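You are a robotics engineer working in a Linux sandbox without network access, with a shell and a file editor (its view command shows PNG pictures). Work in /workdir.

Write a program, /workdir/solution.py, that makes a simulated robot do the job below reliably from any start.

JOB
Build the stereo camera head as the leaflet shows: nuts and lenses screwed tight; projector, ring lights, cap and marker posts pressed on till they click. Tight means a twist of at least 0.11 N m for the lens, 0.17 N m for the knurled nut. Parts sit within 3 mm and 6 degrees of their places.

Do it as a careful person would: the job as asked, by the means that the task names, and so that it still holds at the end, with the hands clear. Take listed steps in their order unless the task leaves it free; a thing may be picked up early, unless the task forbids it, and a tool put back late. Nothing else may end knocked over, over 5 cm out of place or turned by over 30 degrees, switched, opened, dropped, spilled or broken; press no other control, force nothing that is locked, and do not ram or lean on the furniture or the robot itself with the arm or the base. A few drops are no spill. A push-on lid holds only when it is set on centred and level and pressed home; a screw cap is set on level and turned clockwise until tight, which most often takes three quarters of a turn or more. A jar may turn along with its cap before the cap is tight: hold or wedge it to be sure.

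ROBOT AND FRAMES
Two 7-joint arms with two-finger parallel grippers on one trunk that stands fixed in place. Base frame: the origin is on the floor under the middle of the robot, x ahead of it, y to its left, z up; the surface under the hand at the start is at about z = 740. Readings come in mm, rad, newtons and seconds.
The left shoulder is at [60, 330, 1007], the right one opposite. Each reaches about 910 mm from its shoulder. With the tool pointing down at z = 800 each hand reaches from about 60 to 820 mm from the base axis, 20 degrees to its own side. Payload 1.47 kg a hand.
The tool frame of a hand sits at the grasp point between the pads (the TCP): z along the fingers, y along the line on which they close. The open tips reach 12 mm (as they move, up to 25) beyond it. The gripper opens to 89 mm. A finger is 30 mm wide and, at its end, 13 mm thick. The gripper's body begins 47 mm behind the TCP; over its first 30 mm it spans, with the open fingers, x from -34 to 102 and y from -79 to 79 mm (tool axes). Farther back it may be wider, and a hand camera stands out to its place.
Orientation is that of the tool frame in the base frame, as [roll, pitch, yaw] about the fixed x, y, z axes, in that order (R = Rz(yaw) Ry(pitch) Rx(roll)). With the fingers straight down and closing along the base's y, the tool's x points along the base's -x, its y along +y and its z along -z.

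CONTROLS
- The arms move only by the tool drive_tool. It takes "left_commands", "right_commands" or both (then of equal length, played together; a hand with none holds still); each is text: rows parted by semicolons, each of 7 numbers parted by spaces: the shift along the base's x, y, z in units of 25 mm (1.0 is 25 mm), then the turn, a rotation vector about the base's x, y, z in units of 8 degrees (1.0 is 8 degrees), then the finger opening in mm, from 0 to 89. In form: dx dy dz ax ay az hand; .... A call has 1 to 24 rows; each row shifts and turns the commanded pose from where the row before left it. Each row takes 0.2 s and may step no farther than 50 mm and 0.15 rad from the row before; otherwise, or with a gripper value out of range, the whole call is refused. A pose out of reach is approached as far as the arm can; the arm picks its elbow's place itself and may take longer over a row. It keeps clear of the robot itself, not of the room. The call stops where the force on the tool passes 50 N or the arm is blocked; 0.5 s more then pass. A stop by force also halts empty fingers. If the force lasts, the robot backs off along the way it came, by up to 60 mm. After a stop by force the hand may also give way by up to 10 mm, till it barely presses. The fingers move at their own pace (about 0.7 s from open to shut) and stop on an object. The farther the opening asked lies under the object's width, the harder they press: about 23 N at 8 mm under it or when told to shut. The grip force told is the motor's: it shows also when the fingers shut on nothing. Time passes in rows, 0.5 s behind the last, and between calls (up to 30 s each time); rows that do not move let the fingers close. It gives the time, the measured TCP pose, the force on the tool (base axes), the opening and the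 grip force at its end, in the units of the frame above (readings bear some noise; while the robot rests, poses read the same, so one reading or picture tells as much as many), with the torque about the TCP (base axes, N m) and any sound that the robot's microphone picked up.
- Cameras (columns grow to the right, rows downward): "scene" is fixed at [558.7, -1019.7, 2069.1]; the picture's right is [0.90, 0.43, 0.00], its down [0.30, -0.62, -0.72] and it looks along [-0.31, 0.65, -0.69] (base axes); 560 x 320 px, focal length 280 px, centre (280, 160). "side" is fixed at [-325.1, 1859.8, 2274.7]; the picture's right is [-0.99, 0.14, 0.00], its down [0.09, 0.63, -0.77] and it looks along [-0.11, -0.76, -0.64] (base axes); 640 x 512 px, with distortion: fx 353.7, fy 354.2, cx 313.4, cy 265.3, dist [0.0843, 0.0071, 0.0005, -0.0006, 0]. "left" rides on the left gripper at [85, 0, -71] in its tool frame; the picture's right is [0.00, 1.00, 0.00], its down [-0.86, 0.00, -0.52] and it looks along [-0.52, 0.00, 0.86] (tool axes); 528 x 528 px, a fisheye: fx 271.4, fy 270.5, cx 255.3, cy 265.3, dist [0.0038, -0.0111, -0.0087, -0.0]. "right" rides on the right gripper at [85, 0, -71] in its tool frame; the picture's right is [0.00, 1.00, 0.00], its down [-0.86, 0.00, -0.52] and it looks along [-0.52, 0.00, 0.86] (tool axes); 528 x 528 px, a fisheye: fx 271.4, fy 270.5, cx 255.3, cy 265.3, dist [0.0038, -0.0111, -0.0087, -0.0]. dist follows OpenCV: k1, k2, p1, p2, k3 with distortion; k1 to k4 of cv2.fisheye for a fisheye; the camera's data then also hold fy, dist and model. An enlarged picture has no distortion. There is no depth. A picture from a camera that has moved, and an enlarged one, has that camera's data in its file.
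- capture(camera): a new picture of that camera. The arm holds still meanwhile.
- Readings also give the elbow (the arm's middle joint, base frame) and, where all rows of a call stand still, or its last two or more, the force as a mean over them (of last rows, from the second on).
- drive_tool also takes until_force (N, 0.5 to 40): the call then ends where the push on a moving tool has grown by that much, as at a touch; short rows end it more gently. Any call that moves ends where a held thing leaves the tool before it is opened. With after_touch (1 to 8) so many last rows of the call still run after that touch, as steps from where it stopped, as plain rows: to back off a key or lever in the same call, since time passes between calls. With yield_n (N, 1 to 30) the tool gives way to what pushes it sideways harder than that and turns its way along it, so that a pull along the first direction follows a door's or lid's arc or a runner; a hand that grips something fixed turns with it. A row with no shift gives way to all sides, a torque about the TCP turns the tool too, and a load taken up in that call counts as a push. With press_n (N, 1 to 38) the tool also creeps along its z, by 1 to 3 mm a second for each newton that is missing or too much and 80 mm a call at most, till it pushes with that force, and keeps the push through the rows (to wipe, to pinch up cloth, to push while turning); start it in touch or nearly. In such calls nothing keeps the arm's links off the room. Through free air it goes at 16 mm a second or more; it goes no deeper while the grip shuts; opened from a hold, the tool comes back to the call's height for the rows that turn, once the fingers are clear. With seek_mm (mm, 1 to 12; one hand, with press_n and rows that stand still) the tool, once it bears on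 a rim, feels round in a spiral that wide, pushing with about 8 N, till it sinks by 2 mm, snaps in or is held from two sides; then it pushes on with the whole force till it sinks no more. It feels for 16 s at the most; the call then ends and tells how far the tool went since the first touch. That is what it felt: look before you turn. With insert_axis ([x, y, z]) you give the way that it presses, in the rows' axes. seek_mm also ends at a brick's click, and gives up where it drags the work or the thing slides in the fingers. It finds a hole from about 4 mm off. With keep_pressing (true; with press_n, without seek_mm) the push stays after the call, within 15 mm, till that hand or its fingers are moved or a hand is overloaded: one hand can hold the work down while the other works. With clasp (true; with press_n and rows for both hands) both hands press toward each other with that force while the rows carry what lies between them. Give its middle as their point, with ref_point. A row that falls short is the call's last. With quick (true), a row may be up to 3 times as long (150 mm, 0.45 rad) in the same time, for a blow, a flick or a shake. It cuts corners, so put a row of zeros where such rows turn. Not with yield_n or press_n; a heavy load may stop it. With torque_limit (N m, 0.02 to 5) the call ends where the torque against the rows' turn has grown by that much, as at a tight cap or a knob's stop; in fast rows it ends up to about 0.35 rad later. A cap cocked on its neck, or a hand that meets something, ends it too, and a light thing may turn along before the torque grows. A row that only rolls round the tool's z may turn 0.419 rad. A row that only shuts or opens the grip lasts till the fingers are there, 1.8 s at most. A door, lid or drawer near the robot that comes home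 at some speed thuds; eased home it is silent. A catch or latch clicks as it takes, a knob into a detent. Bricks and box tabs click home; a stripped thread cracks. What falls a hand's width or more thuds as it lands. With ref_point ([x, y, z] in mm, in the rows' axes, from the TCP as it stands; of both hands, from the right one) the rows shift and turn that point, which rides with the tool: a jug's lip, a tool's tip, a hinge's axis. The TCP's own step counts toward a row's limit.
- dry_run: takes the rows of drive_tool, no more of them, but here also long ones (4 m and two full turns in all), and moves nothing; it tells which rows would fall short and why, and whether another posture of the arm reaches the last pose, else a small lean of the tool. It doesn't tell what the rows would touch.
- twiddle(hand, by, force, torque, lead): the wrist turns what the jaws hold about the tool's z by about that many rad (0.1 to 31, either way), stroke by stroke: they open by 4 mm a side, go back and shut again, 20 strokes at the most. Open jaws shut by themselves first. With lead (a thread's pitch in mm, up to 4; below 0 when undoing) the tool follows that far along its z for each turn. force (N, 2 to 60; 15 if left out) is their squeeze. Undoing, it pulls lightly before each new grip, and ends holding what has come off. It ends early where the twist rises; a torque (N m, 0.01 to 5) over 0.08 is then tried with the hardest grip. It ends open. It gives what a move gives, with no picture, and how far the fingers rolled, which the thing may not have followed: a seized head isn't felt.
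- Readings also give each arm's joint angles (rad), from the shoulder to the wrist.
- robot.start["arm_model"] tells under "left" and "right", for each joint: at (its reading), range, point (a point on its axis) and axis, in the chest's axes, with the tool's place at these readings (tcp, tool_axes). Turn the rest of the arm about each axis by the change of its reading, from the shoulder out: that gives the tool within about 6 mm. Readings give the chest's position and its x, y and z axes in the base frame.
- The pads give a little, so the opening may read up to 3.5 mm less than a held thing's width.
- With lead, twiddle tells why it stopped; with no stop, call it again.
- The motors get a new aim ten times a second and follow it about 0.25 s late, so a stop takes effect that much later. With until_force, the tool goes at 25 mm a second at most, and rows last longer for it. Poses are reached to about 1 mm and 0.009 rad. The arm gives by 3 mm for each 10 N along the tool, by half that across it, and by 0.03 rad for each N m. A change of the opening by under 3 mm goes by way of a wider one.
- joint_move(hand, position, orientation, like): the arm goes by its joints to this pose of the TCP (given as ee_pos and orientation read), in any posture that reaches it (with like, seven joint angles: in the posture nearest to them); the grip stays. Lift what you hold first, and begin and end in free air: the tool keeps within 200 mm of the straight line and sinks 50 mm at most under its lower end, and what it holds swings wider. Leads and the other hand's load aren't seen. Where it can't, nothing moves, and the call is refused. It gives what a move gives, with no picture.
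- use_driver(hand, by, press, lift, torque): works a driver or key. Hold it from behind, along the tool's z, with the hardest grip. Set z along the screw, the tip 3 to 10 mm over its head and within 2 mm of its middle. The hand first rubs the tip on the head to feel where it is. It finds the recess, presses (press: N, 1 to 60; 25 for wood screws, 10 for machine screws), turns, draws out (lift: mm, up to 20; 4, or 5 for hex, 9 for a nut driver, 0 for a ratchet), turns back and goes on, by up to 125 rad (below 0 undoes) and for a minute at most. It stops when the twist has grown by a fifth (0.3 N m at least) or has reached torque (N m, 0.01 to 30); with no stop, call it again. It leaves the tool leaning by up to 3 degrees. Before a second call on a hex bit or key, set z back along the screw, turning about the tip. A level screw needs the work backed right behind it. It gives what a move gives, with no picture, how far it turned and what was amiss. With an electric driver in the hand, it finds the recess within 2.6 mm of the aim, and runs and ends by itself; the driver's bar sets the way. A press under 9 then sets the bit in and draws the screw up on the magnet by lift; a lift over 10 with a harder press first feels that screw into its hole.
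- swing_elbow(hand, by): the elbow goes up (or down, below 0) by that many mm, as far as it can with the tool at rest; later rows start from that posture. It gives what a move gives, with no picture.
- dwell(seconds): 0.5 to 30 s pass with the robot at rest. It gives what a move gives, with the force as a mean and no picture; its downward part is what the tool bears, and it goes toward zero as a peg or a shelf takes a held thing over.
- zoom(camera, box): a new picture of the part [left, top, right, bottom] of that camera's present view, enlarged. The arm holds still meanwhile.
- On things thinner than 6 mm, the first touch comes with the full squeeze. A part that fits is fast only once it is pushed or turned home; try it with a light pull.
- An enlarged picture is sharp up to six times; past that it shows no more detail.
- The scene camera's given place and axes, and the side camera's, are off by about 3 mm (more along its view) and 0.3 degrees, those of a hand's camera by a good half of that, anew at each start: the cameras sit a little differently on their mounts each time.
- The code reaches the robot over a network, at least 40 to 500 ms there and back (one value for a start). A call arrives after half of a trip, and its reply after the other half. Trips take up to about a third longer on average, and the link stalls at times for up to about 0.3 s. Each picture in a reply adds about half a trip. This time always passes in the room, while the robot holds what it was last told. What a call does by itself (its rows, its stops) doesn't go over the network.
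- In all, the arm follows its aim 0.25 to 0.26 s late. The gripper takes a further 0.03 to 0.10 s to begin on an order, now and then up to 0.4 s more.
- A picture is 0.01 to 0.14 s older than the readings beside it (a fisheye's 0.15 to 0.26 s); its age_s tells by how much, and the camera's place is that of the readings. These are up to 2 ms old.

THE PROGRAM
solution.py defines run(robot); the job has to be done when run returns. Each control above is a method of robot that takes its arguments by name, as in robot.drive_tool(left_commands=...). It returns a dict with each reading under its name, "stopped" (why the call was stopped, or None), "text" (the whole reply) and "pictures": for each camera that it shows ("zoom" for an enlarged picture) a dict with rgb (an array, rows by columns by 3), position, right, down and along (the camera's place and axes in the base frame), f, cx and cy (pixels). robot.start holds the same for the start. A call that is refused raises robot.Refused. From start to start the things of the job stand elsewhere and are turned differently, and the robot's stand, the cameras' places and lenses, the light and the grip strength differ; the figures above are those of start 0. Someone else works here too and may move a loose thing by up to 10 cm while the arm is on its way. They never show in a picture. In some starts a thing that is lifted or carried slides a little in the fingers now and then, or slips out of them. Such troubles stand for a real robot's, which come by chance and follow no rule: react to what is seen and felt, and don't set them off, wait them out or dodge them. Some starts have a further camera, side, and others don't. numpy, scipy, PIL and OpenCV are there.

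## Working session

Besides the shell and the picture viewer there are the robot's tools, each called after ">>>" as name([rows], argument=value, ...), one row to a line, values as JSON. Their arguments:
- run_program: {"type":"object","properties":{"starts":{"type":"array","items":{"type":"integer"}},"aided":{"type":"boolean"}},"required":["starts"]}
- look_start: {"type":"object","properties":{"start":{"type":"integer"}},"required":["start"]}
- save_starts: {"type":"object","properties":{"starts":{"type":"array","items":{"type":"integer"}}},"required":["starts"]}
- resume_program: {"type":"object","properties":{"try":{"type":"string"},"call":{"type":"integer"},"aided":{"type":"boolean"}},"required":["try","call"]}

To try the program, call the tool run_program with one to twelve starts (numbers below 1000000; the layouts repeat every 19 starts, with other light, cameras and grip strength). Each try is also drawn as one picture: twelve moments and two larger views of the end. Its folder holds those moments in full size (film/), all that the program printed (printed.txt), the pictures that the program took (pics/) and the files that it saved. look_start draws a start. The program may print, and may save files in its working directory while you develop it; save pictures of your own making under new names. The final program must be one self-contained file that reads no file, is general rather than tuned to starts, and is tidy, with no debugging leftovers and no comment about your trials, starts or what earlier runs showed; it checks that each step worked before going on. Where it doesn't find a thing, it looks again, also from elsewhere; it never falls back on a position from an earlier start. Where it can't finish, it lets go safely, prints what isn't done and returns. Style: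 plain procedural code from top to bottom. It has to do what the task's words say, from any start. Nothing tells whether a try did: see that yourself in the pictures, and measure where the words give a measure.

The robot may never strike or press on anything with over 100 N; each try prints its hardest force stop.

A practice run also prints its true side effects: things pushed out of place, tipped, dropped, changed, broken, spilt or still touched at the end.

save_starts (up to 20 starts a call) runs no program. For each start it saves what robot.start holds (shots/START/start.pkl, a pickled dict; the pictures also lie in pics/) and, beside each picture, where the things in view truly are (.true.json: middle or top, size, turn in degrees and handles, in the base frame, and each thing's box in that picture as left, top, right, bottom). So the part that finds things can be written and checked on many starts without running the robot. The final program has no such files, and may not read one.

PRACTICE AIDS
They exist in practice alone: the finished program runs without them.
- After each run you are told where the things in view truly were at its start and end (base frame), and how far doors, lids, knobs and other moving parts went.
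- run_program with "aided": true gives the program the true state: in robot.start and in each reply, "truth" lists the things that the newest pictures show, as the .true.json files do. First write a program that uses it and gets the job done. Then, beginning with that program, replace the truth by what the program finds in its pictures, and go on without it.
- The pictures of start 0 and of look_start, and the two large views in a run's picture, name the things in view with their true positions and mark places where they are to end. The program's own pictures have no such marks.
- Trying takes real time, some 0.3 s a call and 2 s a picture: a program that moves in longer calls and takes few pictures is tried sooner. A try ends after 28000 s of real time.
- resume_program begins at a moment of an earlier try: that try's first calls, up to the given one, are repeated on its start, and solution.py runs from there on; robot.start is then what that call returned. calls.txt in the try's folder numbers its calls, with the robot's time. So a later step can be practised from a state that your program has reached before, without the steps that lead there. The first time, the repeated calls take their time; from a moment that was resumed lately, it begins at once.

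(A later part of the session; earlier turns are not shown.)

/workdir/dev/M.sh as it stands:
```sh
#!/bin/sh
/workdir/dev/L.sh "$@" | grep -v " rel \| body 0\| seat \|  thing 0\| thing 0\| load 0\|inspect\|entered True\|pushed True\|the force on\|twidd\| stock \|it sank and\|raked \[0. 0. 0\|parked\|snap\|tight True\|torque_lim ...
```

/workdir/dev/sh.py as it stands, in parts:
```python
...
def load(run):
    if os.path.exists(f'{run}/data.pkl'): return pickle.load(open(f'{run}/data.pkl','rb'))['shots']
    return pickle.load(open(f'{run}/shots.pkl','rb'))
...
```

```bash
cd /workdir; sed -n 1,547p src/a_head.py
```

```text
"""Builds the stereo camera head with a two-armed robot.

The hand cameras find the parts by matching edge models of them. Every part is then
looked at closely, gripped, measured in the fingers, set on its place by touch, and
checked. Lengths are in mm, forces in N, angles in degrees unless said otherwise.
"""
from functools import lru_cache
from itertools import product
from types import SimpleNamespace as Record

import cv2
import numpy as np
from scipy.spatial.transform import Rotation

SIDE = {"left": 1, "right": -1}
UP = np.array([0.0, 0.0, 1.0])
WORK_AREA = (210, 900, -560, 560)
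FINE, COARSE = 1.25, 2.5
# The heights over the table at which a fallen part is looked for.
FEET = (0, 10, 22, 34, 46, 58, 70, 82)
MAP_CORNER, MAP_CELL, MAP_SIZE = (60, -760), 2.0, (470, 760)
# Room for the hand, from ample to tight: gap to other things, gap to the gripped part, cost.
MARGINS = ((8, 8, 0), (4, 6, 6), (2, 3.5, 20))
# The joint angles, in rad, of a parked arm with its elbow up.
EASY_POSTURE = [0, -0.5, 0, 2.4, 0, 1.25, -2.0]
TONES = ("white", "dark", "red", "teal", "light")

# What is known of the robot and of the table.
state = Record(robot=None, reading={}, clicked=False, table=740.0, hands={}, worker="left",
               body=None, built=[], things=[], fixtures=[], doubt=0.0)


class Trouble(Exception):
    """A step did not work out."""


# ------------------------------------------------------------------ poses

def turn(axis, degrees):
    return Rotation.from_euler(axis, degrees, degrees=True).as_matrix()


def pose(position, rotation=np.eye(3)):
    matrix = np.eye(4)
    matrix[:3, :3], matrix[:3, 3] = rotation, position
    return matrix


def apply(matrix, points):
    return np.asarray(points, float) @ matrix[:3, :3].T + matrix[:3, 3]


def shifted(matrix, shift):
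    return pose(matrix[:3, 3] + shift, matrix[:3, :3])


def raised(matrix, height):
    return shifted(matrix, UP * height)


def heading(matrix):
    return np.degrees(np.arctan2(matrix[1, 0], matrix[0, 0]))


def tilt(matrix):
    return np.degrees(np.arccos(np.clip(matrix[2, 2], -1, 1)))


def turn_between(first, second):
    """The rotation vector, in rad, that leads from one pose's attitude to the other's."""
    return Rotation.from_matrix(second[:3, :3] @ first[:3, :3].T).as_rotvec()


def apart(first, second):
    """The distance between two poses, seen from above."""
    return np.linalg.norm(first[:2, 3] - second[:2, 3])


def fingers_down(yaw, lean=0.0):
    """A tool attitude. At yaw 0 the camera is on the robot's side; a positive lean raises it."""
    return turn("z", yaw) @ turn("y", lean) @ np.diag([-1.0, 1.0, -1.0])


# ------------------------------------------------------------------ shapes
# A shape holds edges (point, direction), solids that hide what is behind them
# (boxes, upright rods, balls), and spots of known colour.

SHAPE_COLUMNS = {"edges": 6, "boxes": 6, "rods": 5, "balls": 4, "spots": 4}


def shape(*pieces, **rows):
    return {key: np.vstack([np.reshape(piece.get(key, []), (-1, width)) for piece in (*pieces, rows)])
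            for key, width in SHAPE_COLUMNS.items()}


def moved(piece, x, y, z):
    shift = {"edges": [x, y, z, 0, 0, 0], "boxes": [x, y, z] * 2, "rods": [x, y, 0, z, z],
             "balls": [x, y, z, 0], "spots": [x, y, z, 0]}
    return {key: piece[key] + shift[key] for key in SHAPE_COLUMNS}


def line(start, end):
    start, span = np.array(start, float), np.subtract(end, start)
    length = np.linalg.norm(span)
    count = int(np.sqrt(length) * 1.6) + 1
    steps = (np.arange(count)[:, None] + 0.75) / (count + 0.5)
    return shape(edges=np.c_[start + steps * span, np.tile(span / length, (count, 1))])


def frame(x0, x1, y0, y1, z):
    corners = [(x0, y0, z), (x1, y0, z), (x1, y1, z), (x0, y1, z)]
    return shape(*(line(corners[i - 1], corners[i]) for i in range(4)))


def round_trip(count):
    angles = (np.arange(count) + 0.5) * 2 * np.pi / count
    return np.cos(angles), np.sin(angles)


def circle(radius, z):
    cos, sin = round_trip(int(np.sqrt(radius) * 9))
    return shape(edges=np.c_[radius * cos, radius * sin, z + 0 * cos, -sin, cos, 0 * cos])


def block(x0, x1, y0, y1, z0, z1):
    return shape(frame(x0, x1, y0, y1, z1), boxes=[x0, y0, z0, x1, y1, z1])


def cube(half_x, half_y, height, tone):
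    """A block with all its edges, which are slightly rounded, and with colour on its sides and bottom."""
    x, y, z = half_x - 0.25, half_y - 0.25, height / 2
    uprights = [line((i * x, j * y, 0), (i * x, j * y, height)) for i in (-1, 1) for j in (-1, 1)]
    faces = [(i * x, j * y, z + k * z) for i, j, k in product((-1, -0.6, 0.6, 1), repeat=3)
             if k < 1 and np.isclose(abs(i * j * k), 0.36)]
    return shape(block(-x, x, -y, y, 0.25, height - 0.25), frame(-x, x, -y, y, 0.25), *uprights, dabs(tone, *faces))


def rod(radius, z0, z1, bevel=0.0):
    return shape(circle(radius, z0), circle(radius - bevel, z1), rods=[0, 0, radius, z0, z1])


def paint(tone, radius, z, count=8):
    cos, sin = round_trip(count)
    return shape(spots=np.c_[radius * cos, radius * sin, z + 0 * cos, TONES.index(tone) + 0 * cos])


def dabs(tone, *points):
    return shape(spots=[(*point, TONES.index(tone)) for point in points])


EYES = [(0, -64), (0, 64)]
STUDS = [(8, -120.3), (8, 120.3)]
PEGS = [(50, -30), (-50, -110), (-50, 100)]

STUD = shape(rod(3, 0.3, 14.8), circle(1.8, 16))
PEG = shape(circle(2.2, 10.5), frame(-11, 11, -10.5, 10.5, 0), rods=[0, 0, 3, 0, 9])
BODY = shape(
    shape(*(line((x, -106, 22), (x, 106, 22)) for x in (-29, 29)), boxes=[-29, -106, 0, 29, 106, 22]),
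    block(-29, 29, -134.9, -105.6, 0, 38), block(-29, 29, 105.6, 134.9, 0, 38),
    frame(-18.8, 18.8, -13.8, 13.8, 22),
    *(frame(-18.8, 18.8, y - 18.8, y + 18.8, 22) for _, y in EYES),
    *(moved(STUD, x, y, 38) for x, y in STUDS),
    *(block(*sorted((np.sign(x) * 29, np.sign(x) * 60.8)), y - 10.6, y + 10.6, 0, 8) for x, y in PEGS),
    *(moved(shape(circle(2.2, 10.5), rods=[0, 0, 3, 0, 9]), x, y, 8) for x, y in PEGS),
    dabs("light", *((x, y, 38) for x in (-20, 20) for y in (-120, 120))))
STUD_HOLES = shape(*(moved(circle(3.65, 8), x, y, 0) for x, y in STUDS))
PLATE = shape(
    block(-29, 29, -135, 135, 0, 8), circle(11.9, 8),
    *(moved(shape(circle(15.3, 8), circle(22.9, 8), circle(26.6, 8), paint("teal", 19, 8, 4),
                  paint("light", 24.8, 8, 4)), x, y, 0) for x, y in EYES),
    STUD_HOLES, dabs("teal", *product((-20, 20), (-120, -25, 25, 120), (0, 8))))
MODULE = shape(cube(18, 18, 30, "teal"), rod(14.55, 30, 42.1), circle(11.5, 42.1), paint("light", 13, 42, 4),
               paint("teal", 21, 30, 4))
PROJECTOR = shape(cube(18, 12.8, 30, "red"), rod(11, 30, 50.3, 1.2), circle(7, 50.3), paint("dark", 6, 50, 4),
                  paint("dark", 11, 42), dabs("red", *((x, y, 30) for x in (-15, 15) for y in (-9, 0, 9))))
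NUT = shape(rod(12.4, 4.2, 17, 0.15), circle(3.5, 17), rod(7.5, 0, 4), circle(3.2, 0),
            paint("light", 8, 17), paint("light", 10, 4.2))
LENS = shape(rod(16.05, 5.2, 38.8, 0.3), circle(16.05, 20), circle(11.85, 39.3), rod(11, 0, 5),
             paint("dark", 14, 39), paint("dark", 6, 39, 4), paint("dark", 6, 0, 4), paint("dark", 13.5, 5.2),
             paint("dark", 16, 10), paint("dark", 16, 33))
RING = shape(rod(27, 0.2, 14), circle(17.1, 14), circle(17.1, 0.2),
             *(paint("white", radius, z) for radius in (18.7, 25.5) for z in (0.2, 14)))
LAMPS = paint("red", 22, 14, 60)
CAP = shape(rod(14.5, 0.4, 12.6, 0.1), circle(11.2, 0.4), paint("white", 11, 12.6), paint("white", 1.5, 12.6, 4),
            paint("white", 12.8, 0.4))
POST = shape(rod(6.95, -0.2, 58), paint("light", 4, 80.5, 4), paint("light", 9.1, 71.8),
             paint("dark", 7, 25), paint("dark", 7, 45), balls=[0, 0, 71.8, 9.5])
RACK = shape(boxes=[-18, -26, -8, 18, 26, 0], rods=[0, 0, 3, 0, 10])
LEAFLET = shape(line((0, -210, 0), (0, 210, 0)), *(line((0, y, 0), (30, y, 60)) for y in (-210, 210)),
                dabs("white", *((3, y, 6) for y in range(-200, 201, 20))),
                boxes=[(z / 2 + 2, -208, 0, 300, 208, z) for z in range(10, 271, 20)])


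def kind(form, size, symmetry, hold=None, seat=0.0, rim=0.0, base=None, pitch=0.0, torque=0.0, clicks=False):
    """size: half widths and height; symmetry: the turn after which it looks the same, 0 if round;
    hold: the height at which it is gripped and how far the fingertips reach past that;
    seat and rim: the height of its foot over the table when it is home and when it first
    meets its base; base: what it goes onto, and at which height that stands."""
    return Record(shape=form, size=size, symmetry=symmetry, hold=hold, seat=seat, rim=rim, base=base,
                  pitch=pitch, torque=torque, clicks=clicks)


KINDS = {
    "face plate": kind(PLATE, (29, 135, 8), 360, (5, 3.8), 38, 58),
    "ring light": kind(RING, (27, 27, 14), 0, (9, 5.5), 47, 84.5, (LENS, 45.5), clicks=True),
    "camera module": kind(MODULE, (18, 18, 42), 90, (25, 7.5), 8, 22),
    "projector": kind(PROJECTOR, (18, 13, 50), 180, (25, 7.5), 8, 22, clicks=True),
    "lens": kind(LENS, (16, 16, 39), 0, (25, 10), 45.5, 50, (MODULE, 8), pitch=0.75, torque=0.17),
    "marker post": kind(POST, (9.5, 9.5, 81), 0, (71.8, 13), 8, 18.5, (PEG, 8), clicks=True),
    "cap": kind(CAP, (14.5, 14.5, 12.6), 0, (8, 5.5), 48.5, 58, (PROJECTOR, 8), clicks=True),
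    "nut": kind(NUT, (12.4, 12.4, 17), 0, (11, 6.3), 46, 54, (STUD, 38), pitch=1.0, torque=0.25),
}

# The leaflet's steps: each part with its place on the body.
STEPS = [("projector", (0, 0)), *(("camera module", eye) for eye in EYES), ("face plate", (0, 0)),
         *(("nut", stud) for stud in STUDS), *(("lens", eye) for eye in EYES), ("cap", (0, 0)),
         *(("ring light", eye) for eye in EYES), *(("marker post", peg) for peg in PEGS)]


def is_long(spec):
    return spec.size[1] > 100


def tip_reach(gap):
    """How far the fingertips stand beyond the TCP at this opening."""
    return np.sqrt(56.3 ** 2 - ((gap - 17) / 2) ** 2) - 31.1


def hand_boxes(gap):
    """The fingers, their links, the housing, its side levers, its plug, the camera and the wrist."""
    inner, tip = gap / 2, tip_reach(gap)
    return np.array([[-15, inner, tip - 44, 15, inner + 13, tip], [-15, -inner - 13, tip - 44, 15, -inner, tip],
                     [-16, inner, -50, 16, inner + 33, tip - 42], [-16, -inner - 33, -50, 16, -inner, tip - 42],
                     [-31, -52, -180, 31, 52, -46], [-11, -87, -95, 11, 87, -46],
                     [-58, -20, -135, -30, 20, -84], [35, -22, -135, 111, 22, -65], [-45, -45, -290, 45, 45, -140]])


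def outline(form, eye):
    """A shape's edges together with the rims of its rods and balls as seen from the eye."""
    parts = [form["edges"]]
    for x, y, radius, z0, z1 in form["rods"]:
        away = eye[:2] - (x, y)
        spread = np.arccos(min(radius / (np.linalg.norm(away) + 1e-9), 1))
        for angle in np.arctan2(away[1], away[0]) + np.array([-spread, spread]):
            at = (x + radius * np.cos(angle), y + radius * np.sin(angle))
            parts.append(line((*at, z0), (*at, z1))["edges"])
    for *centre, radius in form["balls"]:
        view = eye - centre
        distance = np.linalg.norm(view)
        axes = np.linalg.svd(view[None])[2][[1, 2, 0]]
        rim = circle(radius * np.sqrt(1 - (radius / distance) ** 2), 0)["edges"]
        parts.append(np.c_[rim[:, :3] @ axes + centre + view * (radius / distance) ** 2, rim[:, 3:] @ axes])
    return np.vstack(parts)


def hidden(form, points, eye, margin):
    """Which points the shape's solids, grown by the margin, hide from the eye."""
    ray = eye - points
    ray[np.abs(ray) < 1e-6] = 1e-6
    result = np.zeros(len(points), bool)
    for box in form["boxes"]:
        low, high = (box[:3] - margin - points) / ray, (box[3:] + margin - points) / ray
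        enter, leave = np.minimum(low, high).max(1), np.maximum(low, high).min(1)
        result |= (enter < leave) & (leave > 0) & (enter < 1)
    for x, y, radius, z0, z1 in form["rods"]:
        offset = points[:, :2] - (x, y)
        a, b = (ray[:, :2] ** 2).sum(1), (offset * ray[:, :2]).sum(1)
        root = np.sqrt(np.maximum(b * b - a * ((offset ** 2).sum(1) - (radius + margin) ** 2), 0))
        low, high = (z0 - margin - points[:, 2]) / ray[:, 2], (z1 + margin - points[:, 2]) / ray[:, 2]
        enter = np.maximum((-b - root) / a, np.minimum(low, high))
        leave = np.minimum((-b + root) / a, np.maximum(low, high))
        result |= (enter < leave) & (leave > 0) & (enter < 1)
    for *centre, radius in form["balls"]:
        along = np.clip(((centre - points) * ray).sum(1) / (ray ** 2).sum(1), 0, 1)
        result |= np.linalg.norm(points + along[:, None] * ray - centre, axis=1) < radius + margin
    return result


# ------------------------------------------------------------------ reading pictures

def camera_pose(picture):
    left, _, right = np.linalg.svd(np.array([picture["right"], picture["down"], picture["along"]], float).T)
    return pose(picture["position"], left @ right)


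def make_view(hand, picture, blockers):
    """A pinhole picture with its camera; blockers are (shape, pose) pairs that stand in the way."""
    image = cv2.GaussianBlur(picture["rgb"].astype(np.float32), (0, 0), 0.8)
    pixels = image[::6, ::6].reshape(-1, 3) + 1
    level = pixels.mean(1)
    usual = np.percentile(level, 65)
    plain = (np.ptp(pixels, axis=1) < 0.16 * level) & (level > 0.6 * usual) & (level < 1.4 * usual)
    return Record(hand=hand, image=image, blockers=blockers, mount=camera_pose(picture),
                  grey=np.median(pixels[plain] if plain.sum() > 100 else pixels, axis=0),
                  focal=picture["f"], centre=np.array([picture["cx"], picture["cy"]]))


def screened(view, *blockers):
    return Record(**{**vars(view), "blockers": [*view.blockers, *blockers]})


def camera_of(view):
    return view.mount @ state.hands[view.hand].camera_error


def project(view, points):
    local = apply(np.linalg.inv(camera_of(view)), points)
    return local[..., :2] / np.maximum(local[..., 2:], 1.0) * view.focal + view.centre


def in_picture(view, pixels):
    return ((pixels > 3) & (pixels < np.array(view.image.shape[1::-1]) - 4)).all(-1)


def sample(image, pixels):
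    return cv2.remap(image, pixels.astype(np.float32), None, cv2.INTER_LINEAR, borderMode=cv2.BORDER_REPLICATE)


def tones(view, colours):
    """How well colours fit each of TONES, from 0 to 1, judged against the table's grey."""
    red, green, blue = np.moveaxis(colours / view.grey + 0.02, -1, 0)
    level = (red + green + blue) / 3
    warm, cool = (red - green) / (red + green), (blue - red) / (blue + red)
    neutral = (0.14 - np.abs(cool)) / 0.06
    return np.clip([np.minimum((level - 1.0) / 0.2, neutral), (0.8 - level) / 0.2, (warm - 0.1) / 0.15,
                    np.minimum((cool - 0.04) / 0.06, (1.1 - level) / 0.2),
                    np.minimum((level - 0.6) / 0.2, neutral)], 0, 1)


def in_sight(view, form, place, points):
    """Which points, given in the frame of the shape at this place, the picture shows."""
    eye, world = camera_of(view)[:3, 3], apply(place, points)
    seen = in_picture(view, project(view, world)) & ~hidden(form, points, apply(np.linalg.inv(place), eye), -0.45)
    for blocker, blocker_place in view.blockers:
        back = np.linalg.inv(blocker_place)
        seen &= ~hidden(blocker, apply(back, world), apply(back, eye), 1.0)
    return seen


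def edge_misfits(view, form, place, reach):
    """Looks for the shape's edges up to reach mm from where they should be. Gives the edge
    points, the direction in which each is measured, its misfit in mm and its clarity."""
    eye = camera_of(view)[:3, 3]
    edges = outline(form, apply(np.linalg.inv(place), eye))
    edges = edges[in_sight(view, form, place, edges[:, :3])]
    points, along = apply(place, edges[:, :3]), edges[:, 3:] @ place[:3, :3].T
    if len(points) < 6:
        return np.zeros((0, 3)), np.zeros((0, 3)), np.zeros(0), np.zeros(0)
    across = np.cross(along, points - eye)
    across /= np.linalg.norm(across, axis=1, keepdims=True) + 1e-9
    pixels = project(view, points)
    tangent = project(view, points + 0.01 * along) - pixels
    tangent /= np.linalg.norm(tangent, axis=1, keepdims=True) + 1e-12
    normal = tangent[:, ::-1] * (1, -1)
    scale = ((project(view, points + 0.01 * across) - pixels) * normal).sum(1) / 0.01
    span = np.maximum(reach * np.abs(scale), 1.5)[:, None]
    steps = np.arange(-span.max() - 1.5, span.max() + 1.5, 0.5)
    track = pixels[:, None] + steps[:, None] * normal[:, None]
    profile = np.mean([sample(view.image, track + k * tangent[:, None]) for k in (-2, -1, 0, 1, 2)], axis=0)
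    slope = np.sqrt(((profile[:, 2:] - profile[:, :-2]) ** 2).mean(2)) * 130 / view.grey.mean()
    before, peak, after, steps = slope[:, :-2], slope[:, 1:-1], slope[:, 2:], steps[2:-2]
    merit = np.sqrt(np.minimum(peak, 25)) * np.exp(-(steps / span) ** 2)
    merit *= (peak >= before) & (peak > after) & (np.abs(steps) <= span)
    best = np.arange(len(points)), merit.argmax(1)
    bend = np.minimum(before[best] - 2 * peak[best] + after[best], -1e-6)
    offset = steps[best[1]] + 0.25 * np.clip((before[best] - after[best]) / bend, -2, 2)
    clarity = np.clip((peak[best] - 1.5) / 4, 0, 1) * (merit[best] > 0)
    return points, across, offset / scale, clarity


def twist_rows(points, across, place):
    """How a small shift (mm) and turn (rad) of a frame, in its own axes, moves edges across."""
    return np.c_[across @ place[:3, :3], np.cross(points - place[:3, 3], across) @ place[:3, :3]]


def twisted(place, twist):
    return place @ pose(twist[:3], Rotation.from_rotvec(twist[3:]).as_matrix())


def twist_to(place, other):
    step = np.linalg.inv(place) @ other
    return np.r_[step[:3, 3], Rotation.from_matrix(step[:3, :3]).as_rotvec()]


def solve_robustly(rows, misfits, clarity, reach, drift, leeway):
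    """The step that best removes the misfits while the total drift stays within its leeway."""
    step, stiffness = np.zeros(len(drift)), (0.5 / leeway) ** 2
    for _ in range(8):
        weights = clarity / (1 + ((misfits - rows @ step) / (0.25 * reach + 0.05)) ** 2)
        step = np.linalg.solve(rows.T @ (rows * weights[:, None]) + np.diag(stiffness),
                               rows.T @ (weights * misfits) - stiffness * drift)
    return step


def leeway_of(x, y, z, roll, pitch, yaw):
    return np.maximum(np.r_[x, y, z, np.radians([roll, pitch, yaw])], 1e-5)


def narrowing(reach):
    return [reach * 0.62 ** k for k in range(12) if reach * 0.62 ** k > 0.7] + [0.7]


def fit(form, start, views, leeway, reach, axes=np.eye(3), pivot=(0, 0, 0)):
    """Moves the shape till its edges lie on those in the pictures. The leeway tells how freely
    it may shift along the axes, and turn about them at the pivot."""
    handle = first = pose(apply(start, pivot), axes)
    to_shape = np.linalg.inv(handle) @ start
    for width in narrowing(reach):
        found = [edge_misfits(view, form, handle @ to_shape, width) for view in views]
        points, across, misfits, clarity = (np.concatenate(column) for column in zip(*found))
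        rows = twist_rows(points, across, handle)
        handle = twisted(handle, solve_robustly(rows, misfits, clarity, width, twist_to(first, handle), leeway))
    return handle @ to_shape


def best_fit(form, starts, view, leeway, reach, enough=0.7, **options):
    """Fits from one start after another till the likeness is enough. Gives the best pose and its likeness."""
    best = None, -1.0
    for start in starts:
        place = fit(form, start, [view], leeway, reach, **options)
        best = max(best, (place, likeness(form, place, [view])), key=lambda pair: pair[1])
        if best[1] > enough:
            break
    return best


def nudged(place, step):
    """A pose, and the poses a step aside from it."""
    return [shifted(place, (x, y, 0)) for x, y in product((0, -step, step), repeat=2)]


def fit_cameras(views, start):
    """Finds the body's pose together with the way each hand camera really sits on its mount.
    The arm's reading for each picture may be a little off as well."""
    sources, columns = [*SIDE, *range(len(views))], []
    for number, view in enumerate(views):
        seen, score = best_fit(BODY, nudged(start, 5), view, leeway_of(10, 10, 10, 1, 1, 2), 6.0)
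        points, across, misfits, clarity = edge_misfits(view, BODY, seen, 0.7)
        body_rows, own = twist_rows(points, across, start), -twist_rows(points, across, camera_of(view))
        rows = np.hstack([body_rows, *(own * (source in (view.hand, number)) for source in sources)])
        weights = (score > 0.6) * clarity / (1 + (misfits / 0.25) ** 2)
        columns.append((rows, misfits + body_rows @ twist_to(start, seen), weights))
    leeway = np.r_[leeway_of(10, 10, 0.1, 0.03, 0.03, 5), np.tile(leeway_of(1.7, 1.7, 2.5, 0.17, 0.17, 0.17), 2),
                   np.tile(leeway_of(0.4, 0.4, 0.4, 0.12, 0.12, 0.12), len(views))]
    twists = solve_robustly(*map(np.concatenate, zip(*columns)), np.inf, 0 * leeway, leeway).reshape(-1, 6)
    for arm, twist in zip(state.hands.values(), twists[1:]):
        arm.camera_error = twisted(arm.camera_error, twist)
    return twisted(start, twists[0])


def likeness(form, place, views):
    """The share of the shape's edges that the pictures show just where they should be."""
    found, looked_for = 0.0, 10.0
    for view in views:
        _, _, misfits, clarity = edge_misfits(view, form, place, 0.7)
        pixel = np.linalg.norm(place[:3, 3] - view.mount[:3, 3]) / view.focal
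        found += (clarity / (1 + (misfits / max(0.4, 0.9 * pixel)) ** 4)).sum()
        looked_for += len(misfits)
    return found / looked_for


def share_hidden(form, place, rows):
    """For edges or spots of a shape, the share of the directions above it from which they don't show."""
    eyes = [place[:3, 3] + (150 * cos, 150 * sin, 400) for cos, sin in zip(*round_trip(5))]
    return np.mean([hidden(form, rows[:, :3], eye, -0.45) for eye in apply(np.linalg.inv(place), eyes)], axis=0)


def telling_spots(form, place):
    """The spots that face the light from above, and the dark ones on the flanks."""
    spots = form["spots"]
    return spots[share_hidden(form, place, spots) < np.where(spots[:, 3] == TONES.index("dark"), 0.5, 0.3)]


def colour_match(form, place, views):
    """The share of right spots for that colour of the shape which fits the pictures worst."""
    marks, lit = {}, telling_spots(form, place)
    for view in views:
        spots = lit[in_sight(view, form, place, lit[:, :3])]
        if len(spots):
            fits = tones(view, sample(view.image, project(view, apply(place, spots[:, :3]))[None])[0])
            for tone, row in zip(spots[:, 3].astype(int), fits.T):
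                marks.setdefault(tone, []).append(row[tone])
    return min((np.mean(row) for row in marks.values()), default=0.6)


def grid_of(area, cell):
    return np.dstack(np.meshgrid(np.arange(*area[:2], cell), np.arange(*area[2:], cell), indexing="ij"))


def plan_maps(views, area, cell, z):
    """Edge directions and tones on a level plane, averaged over the pictures that show it."""
    grid = np.insert(grid_of(area, cell), 2, z, axis=2)
    count = np.zeros(grid.shape[:2], np.float32)
    total = np.zeros((2 + len(TONES), *count.shape), np.float32)
    for view in views:
        rows, columns = np.nonzero(in_picture(view, project(view, grid[::8, ::8])))
        if len(rows) == 0:
            continue
        window = tuple(slice(max(8 * line.min() - 8, 0), 8 * line.max() + 8) for line in (rows, columns))
        pixels = project(view, grid[window])
        inside = in_picture(view, pixels)
        blur = 0.4 * cell * view.focal / (camera_of(view)[2, 3] - z)
        top = sample(cv2.GaussianBlur(view.image, (0, 0), blur), pixels)
        gx, gy = (cv2.Sobel(top / view.grey, cv2.CV_32F, j, i, scale=1 / 8) for i, j in ((1, 0), (0, 1)))
        xx, yy, xy = (np.einsum("ijk,ijk->ij", a, b) / 3 for a, b in ((gx, gx), (gy, gy), (gx, gy)))
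        layers = np.concatenate([np.array([xx - yy, 2 * xy]) / (xx + yy + 0.025 ** 2), tones(view, top)])
        total[(slice(None), *window)] += inside * layers
        count[window] += inside
    return total / np.maximum(count, 1)


def layers_at(search, cell, border, point):
    """The plan maps of a search at the height of a point, shifted by the point's x and y."""
    z = 1.6 * cell * round(point[2] / (1.6 * cell))
    if (cell, border, z) not in search.maps:
        wide = np.add(search.area, np.array([-1, 1, -1, 1]) * border * cell)
        search.maps[cell, border, z] = plan_maps(search.views, wide, cell, state.table + z)
    i, j = np.rint(point[:2] / cell).astype(int) + border
    return search.maps[cell, border, z][:, i:i - 2 * border, j:j - 2 * border]


def candidates(spec, search, rest, count, weights=1.0):
    """The likeliest poses of a thing in the area of a search, each after its rough score;
    rest is the pose in which it would lie at the origin."""
    cell, border = (COARSE, int(spec.size[1] / COARSE) + 16) if is_long(spec) else (search.cell, 36)
    edges = outline(spec.shape, apply(np.linalg.inv(rest), (0.1, 0.1, 400)))
    edges = edges[(np.abs(edges[:, 3:] @ rest[2, :3]) < 0.5) & (share_hidden(spec.shape, rest, edges) < 0.3)]
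    edges, spots = edges[::len(edges) // 100 + 1], telling_spots(spec.shape, rest)
    whole = 180 if spec.shape is PLATE else max(spec.symmetry, 1) if abs(rest[2, 2]) > 0.999 else 360
    best = best_yaw = 0
    for yaw in np.arange(0, whole, 3 if is_long(spec) else 6 * cell):
        place, score = pose((0, 0, 0), turn("z", yaw)) @ rest, 0
        for point, along in zip(apply(place, edges[:, :3]), edges[:, 3:] @ place[:3, :3].T):
            layers, (u, v) = layers_at(search, cell, border, point), along[:2].astype(np.float32)
            score = score + (v * v - u * u) * layers[0] - 2 * u * v * layers[1]
        score = np.maximum(score / len(edges), 0)
        for tone in set(spots[:, 3].astype(int)):
            chosen = apply(place, spots[spots[:, 3] == tone, :3])
            score *= 0.15 + 0.85 * sum(layers_at(search, cell, border, at)[2 + tone] for at in chosen) / len(chosen)
        best, best_yaw = np.maximum(best, score), np.where(score > best, yaw, best_yaw)
    result, near, grid, best = [], int(spec.size[0] / cell), grid_of(search.area, cell), best * weights
    for _ in range(count):
        i, j = np.unravel_index(best.argmax(), best.shape)
        if best[i, j] > 0.05:
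            result.append((best[i, j], pose((*grid[i, j], state.table), turn("z", best_yaw[i, j])) @ rest))
        best[max(i - near, 0):i + near, max(j - near, 0):j + near] = 0
    return result
```

```bash
cd /workdir; cat dev/L.sh; grep -n "Trying again" runs/027_start204/printed.txt; tail -5 runs/027_start204/calls.txt; dev/M.sh 027_start204 0 400 200 | head -80
```

```text
#!/bin/sh
# compact log: L.sh RUN FROMCALL TOCALL
awk -v a=${2:-0} -v b=${3:-9999} '$1>=a && $1<=b' /workdir/runs/$1/log.txt | grep -v "changed by as much as was asked" | sed -e "s/array(//g; s/'until_force'/uf/; s/'stopped': //; s/, 'insert_axis': \[0, 0, -1\]//; s/the left tool went since the first touch/went/; s/the right tool went since the first touch/went/; s/true-est/E/; s/  */ /g" | cut -c1-${4:-170}
1:Trying again: the nut slipped out of the fingers.
369 872.5 s zoom
370 883.2 s drive_tool
371 884.3 s drive_tool
372 886.4 s joint_move
373 886.5 s capture
 4 9 == projector (0, 0)
 16 21 leaflet [([821.6, -5.8]), -1)]
 32 73 cameras [[-0.6, -1.2, -0.5, 0. , 0.1, -0.1]), [-0.6, 1.1, 1.2, 0.1, -0.1, 0.1])]
 32 73 plan ('left', 5, (90.0, 0.0, 0.0, 1.0), 'tilt', 0, 0, 'at', [411.1, 222.8, 740. ]), 'yaw', -179, '->', 90, 52, 52)
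 53 128 == camera module (0, -64)
 53 128 plan ('right', 1, (0.0, 0.0, 0.0, 1.0), 'tilt', 0, 0, 'at', [ 453.3, -281.4, 740. ]), 'yaw', -118, '->', -90, 52, 52)
 73 158 == camera module (0, 64)
 73 158 plan ('left', 1, (0.0, 0.0, 0.0, 1.0), 'tilt', 0, 0, 'at', [485. , 179.2, 740. ]), 'yaw', 136, '->', 90, 52, 52)
 93 190 == face plate (0, 0)
 105 214 raked [-67. -4.4 -0. ] 0.1
 105 214 plan ('right', 10, (270.0, 0.0, 0.0, 1.0), 'tilt', 0, 0, 'at', [658. , -28.4, 740. ]), 'yaw', -87, '->', -90, 70, 74)
 124 243 == nut (8, -120.3)
 124 243 plan ('right', 0, (0.0, 0.0, 0.0, 1.0), 'tilt', 0, 0, 'at', [ 469.9, -220.9, 740. ]), 'yaw', -120, '->', -105, 41, 41)
 144 269 plan ('right', 0, (0.0, 0.0, 0.0, 1.0), 'tilt', 0, 0, 'at', [ 553.1, -129.4, 792.9]), 'yaw', -105, '->', -105, 41, 41)
 170 350 == nut (8, 120.3)
 170 350 plan ('left', 0, (0.0, 0.0, 0.0, 1.0), 'tilt', 0, 0, 'at', [499.6, 342.4, 740. ]), 'yaw', 135, '->', 105, 41, 41)
 181 368 dwell {'seconds': 2} {'heard': 'thud, thud, thud, thud'} [380.9, -349.8, 999.9] F [-0.8, -0.3, -0.3] gap 41.2
 181 368 !! back off the nut slipped out of the fingers score 0.74 [([-358.0, 2120.0, 12.0], 90), ([553.0, -130.0, 795.0], 0)]
 182 369 drive {} {'the held thing left the tool'} [500.0, 341.7, 835.4] F [0.0, 0.4, -0.3] gap 15.2
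 202 407 examined nut 0.33 [418.2 24.5 824.7] tilt 114 E [ 134.8 -154.5 -29.7] yaw -152.0 tilt 0 cpu 7
 208 427 hunt nut [350. 650. 191. 491.] [(0.44, [630, 207, 765], 60), (0.35, [631, 209, 759], 121), (0.35, [585, 203, 761], 112), (0.31, [607, 230, 756], 138), (0.31, [627, 209, 763], 34)] truth [([-3
 215 445 examined nut 0.25 [617.3 216.4 758.1] tilt 116 E [ -64.3 -346.4 36.9] yaw -152.0 tilt 0 cpu 4
 222 464 examined nut 0.26 [602.9 219.5 761.9] tilt 100 E [ -49.9 -349.5 33.1] yaw -152.0 tilt 0 cpu 4
 229 483 examined nut 0.24 [613.3 225.5 762.2] tilt 108 E [ -60.3 -355.5 32.8] yaw -152.0 tilt 0 cpu 5
 229 483 hunt nut [ 210 900 -560 560] [(0.37, [821, -201, 754], 159), (0.36, [394, -498, 759], 85), (0.32, [395, -492, 750], 173), (0.31, [355, -367, 753], 76), (0.29, [395, -490, 747], 9)] truth [([-
 237 510 examined nut 0.31 [ 816.8 -193.3 764.1] tilt 111 E [-263.8 63.3 30.9] yaw -152.0 tilt 0 cpu 6
 243 530 examined nut 0.4 [ 396.2 -519.7 750.6] tilt 81 E [156.8 389.7 44.4] yaw -152.0 tilt 0 cpu 4
 250 549 examined nut 0.24 [ 374.4 -350.8 798.6] tilt 71 E [178.6 220.8 -3.6] yaw -152.0 tilt 0 cpu 7
 271 597 hunt nut [375. 675. 216. 516.] [(0.35, [589, 222, 757], 144), (0.32, [593, 227, 758], 151), (0.31, [582, 215, 761], 121), (0.31, [610, 230, 750], 38), (0.31, [585, 216, 752], 42)] truth [([-3
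 278 615 examined nut 0.23 [607.3 223.9 770.6] tilt 105 E [ -54.3 -353.9 24.4] yaw -152.0 tilt 0 cpu 5
 285 635 examined nut 0.26 [607.4 218.7 759.9] tilt 101 E [ -54.4 -348.7 35.1] yaw -152.0 tilt 0 cpu 5
 285 635 hunt nut [ 210 900 -560 560] [(0.46, [816, -191, 759], 121), (0.38, [393, -506, 751], 85), (0.37, [811, -181, 754], 59), (0.37, [811, -160, 754], 59), (0.33, [398, -104, 753], 108)] truth [([
 294 664 examined nut 0.34 [ 820.3 -192.5 788.4] tilt 94 E [-267.3 62.5 6.6] yaw -152.0 tilt 0 cpu 6
 300 683 examined nut 0.41 [ 396.2 -519.6 750.9] tilt 78 E [156.8 389.6 44.1] yaw -152.0 tilt 0 cpu 3
 307 701 examined nut 0.39 [ 826.2 -171.6 772.1] tilt 101 E [-273.2 41.6 22.9] yaw -152.0 tilt 0 cpu 6
 327 744 hunt nut [330. 630. 171. 471.] [(0.42, [592, 227, 768], 110), (0.37, [595, 229, 758], 48), (0.36, [583, 198, 763], 112), (0.33, [595, 226, 752], 39), (0.31, [580, 206, 767], 68)] truth [([-35
 334 763 examined nut 0.24 [606.4 228.1 755.7] tilt 109 E [ -53.4 -358.1 39.3] yaw -152.0 tilt 0 cpu 5
 341 783 examined nut 0.25 [593.9 210.2 763.5] tilt 105 E [ -40.9 -340.2 31.5] yaw -152.0 tilt 0 cpu 4
 348 802 examined nut 0.26 [594.8 212.2 765. ] tilt 82 E [ -41.8 -342.2 30. ] yaw -152.0 tilt 0 cpu 6
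 348 802 hunt nut [ 210 900 -560 560] [(0.72, [845, -221, 756], 74), (0.45, [486, -539, 748], 169), (0.42, [672, -238, 754], 119), (0.41, [864, -230, 749], 17), (0.4, [859, -223, 753], 122)] truth [([
 356 830 examined nut 0.37 [ 825.6 -212. 762.7] tilt 91 E [-272.6 82. 32.3] yaw -152.0 tilt 0 cpu 9
 362 852 examined nut 0.42 [ 487.3 -562.9 751. ] tilt 74 E [ 65.7 432.9 44. ] yaw -152.0 tilt 0 cpu 4
 369 872 examined nut 0.26 [ 686.7 -238.5 762.1] tilt 108 E [-133.7 108.5 32.9] yaw -152.0 tilt 0 cpu 5
 372 886 truth [('face plat', [545.0, -10.0, 782.0], -90.0, 0), ('camera mo', [545.0, 54.0, 769.0], 89.0, 0), ('camera mo', [545.0, -74.0, 769.0], -91.0, 0), ('dot proje', [545.0, -10.0, 773.0], 90.0,
 372 886 end built 5 cpu 181
```

```bash
cd /workdir; cat dev/diag.py; ls runs/027_start204 runs/027_start204/film
```

```text
# ---- development only: logging against the truth
import pickle, time, traceback
LOG, REPLIES, TRUTH = [], [], {}
_N = {"stereo head body": "body", "dot projector": "projector", "diffuser cap": "cap", "knurled nut": "nut"}
np.set_printoptions(precision=1, suppress=True, linewidth=200)
def log(*a):
    LOG.append(f"{len(REPLIES):4d} {state.reading.get('clock', 0):5.0f} " + " ".join(str(x) for x in a))
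    with open("log.txt", "a") as f: f.write(LOG[-1] + "\n")
def true_of(name, point):
    c = [t for t in state.reading.get("truth") or [] if _N.get(t["name"], t["name"]) == name]
    if not c: return "-"
    t = min(c, key=lambda t: np.linalg.norm(np.subtract(t["centre"], point)))
    return f"true-est {np.subtract(t['centre'], point)} yaw {t['yaw']} tilt {t['tilt']}"
def wrap(name, after=None, before=None):
    inner = globals()[name]
    def outer(*a, **k):
        b = before(*a, **k) if before else None
        r = inner(*a, **k)
        if after: after(r, b, *a, **k)
        return r
    globals()[name] = outer
def _call(r, b, control, **k):
    pics = {c: {x: y for x, y in p.items() if x != "rgb"} for c, p in r.get("pictures", {}).items()}
    REPLIES.append((control, k, dict(r, pictures=pics)))
    extra = {x: str(v)[:70] for x, v in r.items() if v is not None and not x.startswith(("stopped in", "hardest", "stops so", "left_", "right_", "chest", "text", "pictures", "clock", "truth", "left joints", "right joints"))}
    if "stopped" in extra: extra["stopped"] = str(r["stopped"]).split("): ")[-1].split(";")[0][:60]
    h = "left" if "left_commands" in k or k.get("hand") == "left" else "right"
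    if extra and control != "zoom": log("   ", control[:5], {x: v for x, v in k.items() if "commands" not in x and x != "hand"}, extra, r[h + "_ee_pos"], "F", r[h + "_contact_force"], "gap", r[h + "_finger_gap"])
wrap("call", _call)
SCORE = [0]
def _bf(r, b, *a, **k): SCORE[0] = round(float(r[1]), 2)
wrap("best_fit", _bf)
def _lk(r, b, *a, **k): SCORE[0] = round(float(r), 2)
wrap("likeness", _lk)
wrap("install", None, lambda name, spot: STEP.__setitem__(0, name) or log("==", name, spot))
wrap("take_stock", lambda r, b, *a: log("stock", [(t.name[:4], t.pose[:2, 3].round().astype(int).tolist(), round(tilt(t.pose))) for t in state.things] if len(state.built) else len(state.things), "body", state.body[:3, 3], round(heading(state.body), 1)))
wrap("calibrate", lambda r, b, *a: log("cameras", [twist_to(np.eye(4), h.camera_error) * [1, 1, 1, 57.3, 57.3, 57.3] for h in state.hands.values()]))
wrap("plan_move", lambda r, b, *a, **k: log("plan", r and (r.hand, round(r.cost), tuple(map(float, r.grip.family)), "tilt", round(tilt(r.thing.pose)), round(tilt(r.target)), "at", r.thing.pose[:3, 3], "yaw", round(yaw_of(r.thing.pose @ r.grip.pose)), "->", round(yaw_of(r.target @ r.grip.pose)), r.opening, r.release)))
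wrap("measure_thing", lambda r, b, hand, t: log("  thing", SCORE[0], "moved", t.pose[:3, 3] - b[:3, 3], true_of(t.name, middle_of(KINDS[t.name], t.pose))), lambda hand, t: t.pose)
wrap("measure_body", lambda r, b, v, f: log("  body", SCORE[0], "moved", state.body[:3, 3] - b[:3, 3], round(heading(state.body), 2), true_of("body", state.body[:3, 3] + UP * 27)), lambda v, f: state.body)
def _ml(r, b, hand, v):
    l = state.hands[hand].load; d = tool_pose(hand) @ b
    log("  load", SCORE[0], "slid", held_pose(hand)[:3, 3] - d[:3, 3], np.degrees(turn_between(d, held_pose(hand))), true_of(l.thing.name, middle_of(KINDS[l.thing.name], held_pose(hand))))
wrap("measure_load", _ml, lambda hand, v: state.hands[hand].load.hold)
wrap("aim_at_seat", lambda r, b, hand, name, spot, turned: log("  seat", SCORE[0], "shift", (r - seat_of(name, spot))[:2, 3]))
HOME = [None]
def _rel(hand): return held_pose(hand)[:3, 3] - HOME[0][:3, 3]
def _drive(r, b, hand, *p, **k):
    if HOME[0] is not None and state.hands[hand].load: log("     rel", _rel(hand), round(tilt(held_pose(hand)), 1), "stop" if r else "", {x: v for x, v in k.items() if x in ("until_force", "press_n")})
wrap("drive", _drive)
def _home(hand, home, *a): HOME[0] = home
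def _done(tag):
    def f(r, b, *a): HOME[0] = None; log("  " + tag, r)
    return f
wrap("enter", _done("entered"), _home)
wrap("push_home", _done("pushed"), _home)
wrap("park", lambda r, b, hand: b[0] or abs(b[1]) < 1.5 and abs(joints_of(hand)[0]) < 0.8 or log("  parked", hand, "J1", b[1], "->", joints_of(hand)[:3]), lambda hand: (state.hands[hand].parked, joints_of(hand)[0]))
wrap("look_on_seat", lambda r, b, *a: log("  on seat?", r))
CASES = []
def _truths(name): return [(t["centre"], t["tilt"]) for t in state.reading.get("truth") or [] if _N.get(t["name"], t["name"]) == name]
def _case(what, name, search, feet):
    CASES.append(dict(what=what, name=name, call=len(REPLIES), count=len(search.views), area=search.area, feet=feet, things=[(x.name, x.pose) for x in state.things], body=state.body, fixtures=[("leaflet" if f is LEAFLET else "rack", p) for f, p in state.fixtures], errors={k: a.camera_error for k, a in state.hands.items()}, built=list(state.built)))
    pickle.dump(CASES, open("cases.pkl", "wb"))
def _hunt(r, b, name, search, feet):
    _case("hunt", name, search, feet)
    if search.area[1] - search.area[0] > 50: log("  hunt", name, np.array(search.area), [(round(float(s), 2), middle_of(KINDS[name], p).round().astype(int).tolist(), round(tilt(p))) for s, p in r[:5]], "truth", _truths(name), "cpu", round(time.process_time() - b))
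wrap("hunt", _hunt, lambda *a: time.process_time())
wrap("best_pose", lambda r, b, name, search, guess: log("  examined", name, round(float(r[0]), 2), middle_of(KINDS[name], r[1]), "tilt", round(tilt(r[1])), true_of(name, middle_of(KINDS[name], r[1])), "cpu", round(time.process_time() - b)), lambda *a: time.process_time())
wrap("drag", lambda r, b, t: log("  dragged", b[:3, 3], t.pose[:3, 3], _truths(t.name)), lambda t: t.pose)
wrap("set_down", lambda r, b, hand, place, opening: log("  set down", place[:3, 3], round(tilt(place))))
wrap("note_fixtures", lambda r, b, s: b or log("  leaflet", [(p[:2, 3], round(heading(p))) for f, p in state.fixtures if f is LEAFLET]), lambda s: len(state.fixtures))
STEP = [None]
def _bo():
    HOME[0] = None
    log("!! back off", traceback.format_exc().strip().split("\n")[-1][19:], "score", SCORE[0], [(t["centre"], t["tilt"]) for t in state.reading.get("truth") or [] if _N.get(t["name"], t["name"]) == STEP[0]])
wrap("back_off", None, _bo)
wrap("screw_tight", lambda r, b, *a: log("  tight", r, "calls", len(REPLIES) - b), lambda *a: len(REPLIES))
wrap("inspect", lambda r, b, v, t, spot: log("  inspect", SCORE[0], "height", r and round(r, 1), "off", (t.pose - seat_of(t.name, spot))[:2, 3], true_of(t.name, middle_of(KINDS[t.name], t.pose))))
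wrap("pull_plate_closer", lambda r, b, t: log("  raked", t.pose[:3, 3] - b[:3, 3], round(heading(t.pose) - heading(b), 1)), lambda t: t.pose)
_run = run
def run(robot):
    t0 = time.process_time()
    try:
        _run(robot)
        T = [t for c in ("scene",) for t in robot.capture(camera=c).get("truth") or []]
        log("truth", [(t["name"][:9], t["centre"], t["yaw"], t["tilt"]) for t in T])
    finally:
        log("end", "built", len(state.built), "cpu", round(time.process_time() - t0))
        pickle.dump((dict(robot.start, pictures={c: {x: y for x, y in p.items() if x != "rgb"} for c, p in robot.start["pictures"].items()}), REPLIES), open("replies.pkl", "wb"))
runs/027_start204:
calls.txt
cases.pkl
film
film.png
log.txt
pics
printed.txt
replies.pkl
solution.py

runs/027_start204/film:
00_0s.png
01_41s.png
02_102s.png
03_133s.png
04_165s.png
05_212s.png
06_296s.png
07_374s.png
08_474s.png
09_589s.png
10_818s.png
11_887s.png
```

```bash
cd /workdir; dev/L.sh 027_start204 168 183 260; python3 - <<'E'
import pickle,numpy as np
s,R=pickle.load(open('runs/027_start204/replies.pkl','rb'))
for i in range(172,183):
    c,a,r=R[i]
    print(i+1,c,{k:(v if 'commands' not in k else (len(v.split(';')),v[:120])) for k,v in a.items()},r['clock'],r['left_ee_pos'],r['left_finger_gap'],r['left_finger_force'],r.get('heard'),r.get('stopped'))
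    print('    ',[(t['name'],t['centre'],t['tilt']) for t in r.get('truth') or [] if 'nut' in t['name']])
print(R[179][2]['text'])
print(R[180][2]['text'])
E
```

```text
 170 350 body 0.73 moved [-0. -0.5 0. ] 0.2 E [ 0. -0.3 0. ] yaw -90.0 tilt 0
 170 350 inspect 0.74 height 0.9 off [-0.1 -0. ] E [-0.3 -0. -0.4] yaw -152.0 tilt 0
 170 350 == nut (8, 120.3)
 170 350 plan ('left', 0, (0.0, 0.0, 0.0, 1.0), 'tilt', 0, 0, 'at', [499.6, 342.4, 740. ]), 'yaw', 135, '->', 105, 41, 41)
 174 358 thing 0.7 moved [ 0.1 -0.6 0. ] E [ 1.3 0.2 -0.5] yaw 11.0 tilt 0
 176 360 thing 0.74 moved [-0.5 0.2 -0. ] E [ 1.8 -0. -0.5] yaw 11.0 tilt 0
 181 368 dwell {'seconds': 2} {'heard': 'thud, thud, thud, thud'} [380.9, -349.8, 999.9] F [-0.8, -0.3, -0.3] gap 41.2
 181 368 !! back off the nut slipped out of the fingers score 0.74 [([-358.0, 2120.0, 12.0], 90), ([553.0, -130.0, 795.0], 0)]
 182 369 drive {} {'the held thing left the tool'} [500.0, 341.7, 835.4] F [0.0, 0.4, -0.3] gap 15.2
173 drive_tool {'left_commands': (2, '0.0039 -0.0021 -0.3329 -0.0066 -0.0036 -0.0086 41.0000;0.0000 0.0000 0.0000 0.0000 0.0000 0.0000 41.0000')} 357.5 [499.1, 342.8, 812.3] 41.2 0.0 None None
     [('knurled nut', [501.0, 342.0, 748.0], 0), ('knurled nut', [553.0, -130.0, 795.0], 0)]Traceback (most recent call last):
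  File "<stdin>", line 5, in <module>
KeyError: 'clock'
```

```bash
cd /workdir; python3 - <<'E'
import pickle,numpy as np,glob
for d in sorted(glob.glob('runs/02[0-9]_start*')):
    try: s,R=pickle.load(open(d+'/replies.pkl','rb'))
    except Exception as e: continue
    if 'exp2' in open(d+'/solution.py').read() or d[5:8] in ('025','026'): continue
    log=open(d+'/log.txt').read().split('\n')
    for l in log:
        if 'slipped out' in l:
            n=int(l.split()[0])
            print(d[5:],l[:170])
            for i in range(n-5,n):
                c,a,r=R[i]
                h='left' if 'left_commands' in a or a.get('hand')=='left' or a.get('camera')=='left' else 'right'
                k=a.get(h+'_commands')
                print('     ',i+1,c,len(k.split(';')) if k else '',k.split(';')[0] if k else '',r['clock'],r[h+'_ee_pos'],r[h+'_finger_gap'],r.get('heard'),(r.get('stopped') or '')[:70])
E
```

```text
023_start116   76   211 !! back off  the camera module slipped out of the fingers score 0.85 [([362.0, 140.0, 761.0], 0), ([422.0, -192.0, 759.0], 89)]Traceback (most recent call last):
  File "<stdin>", line 15, in <module>
KeyError: 'clock'
```

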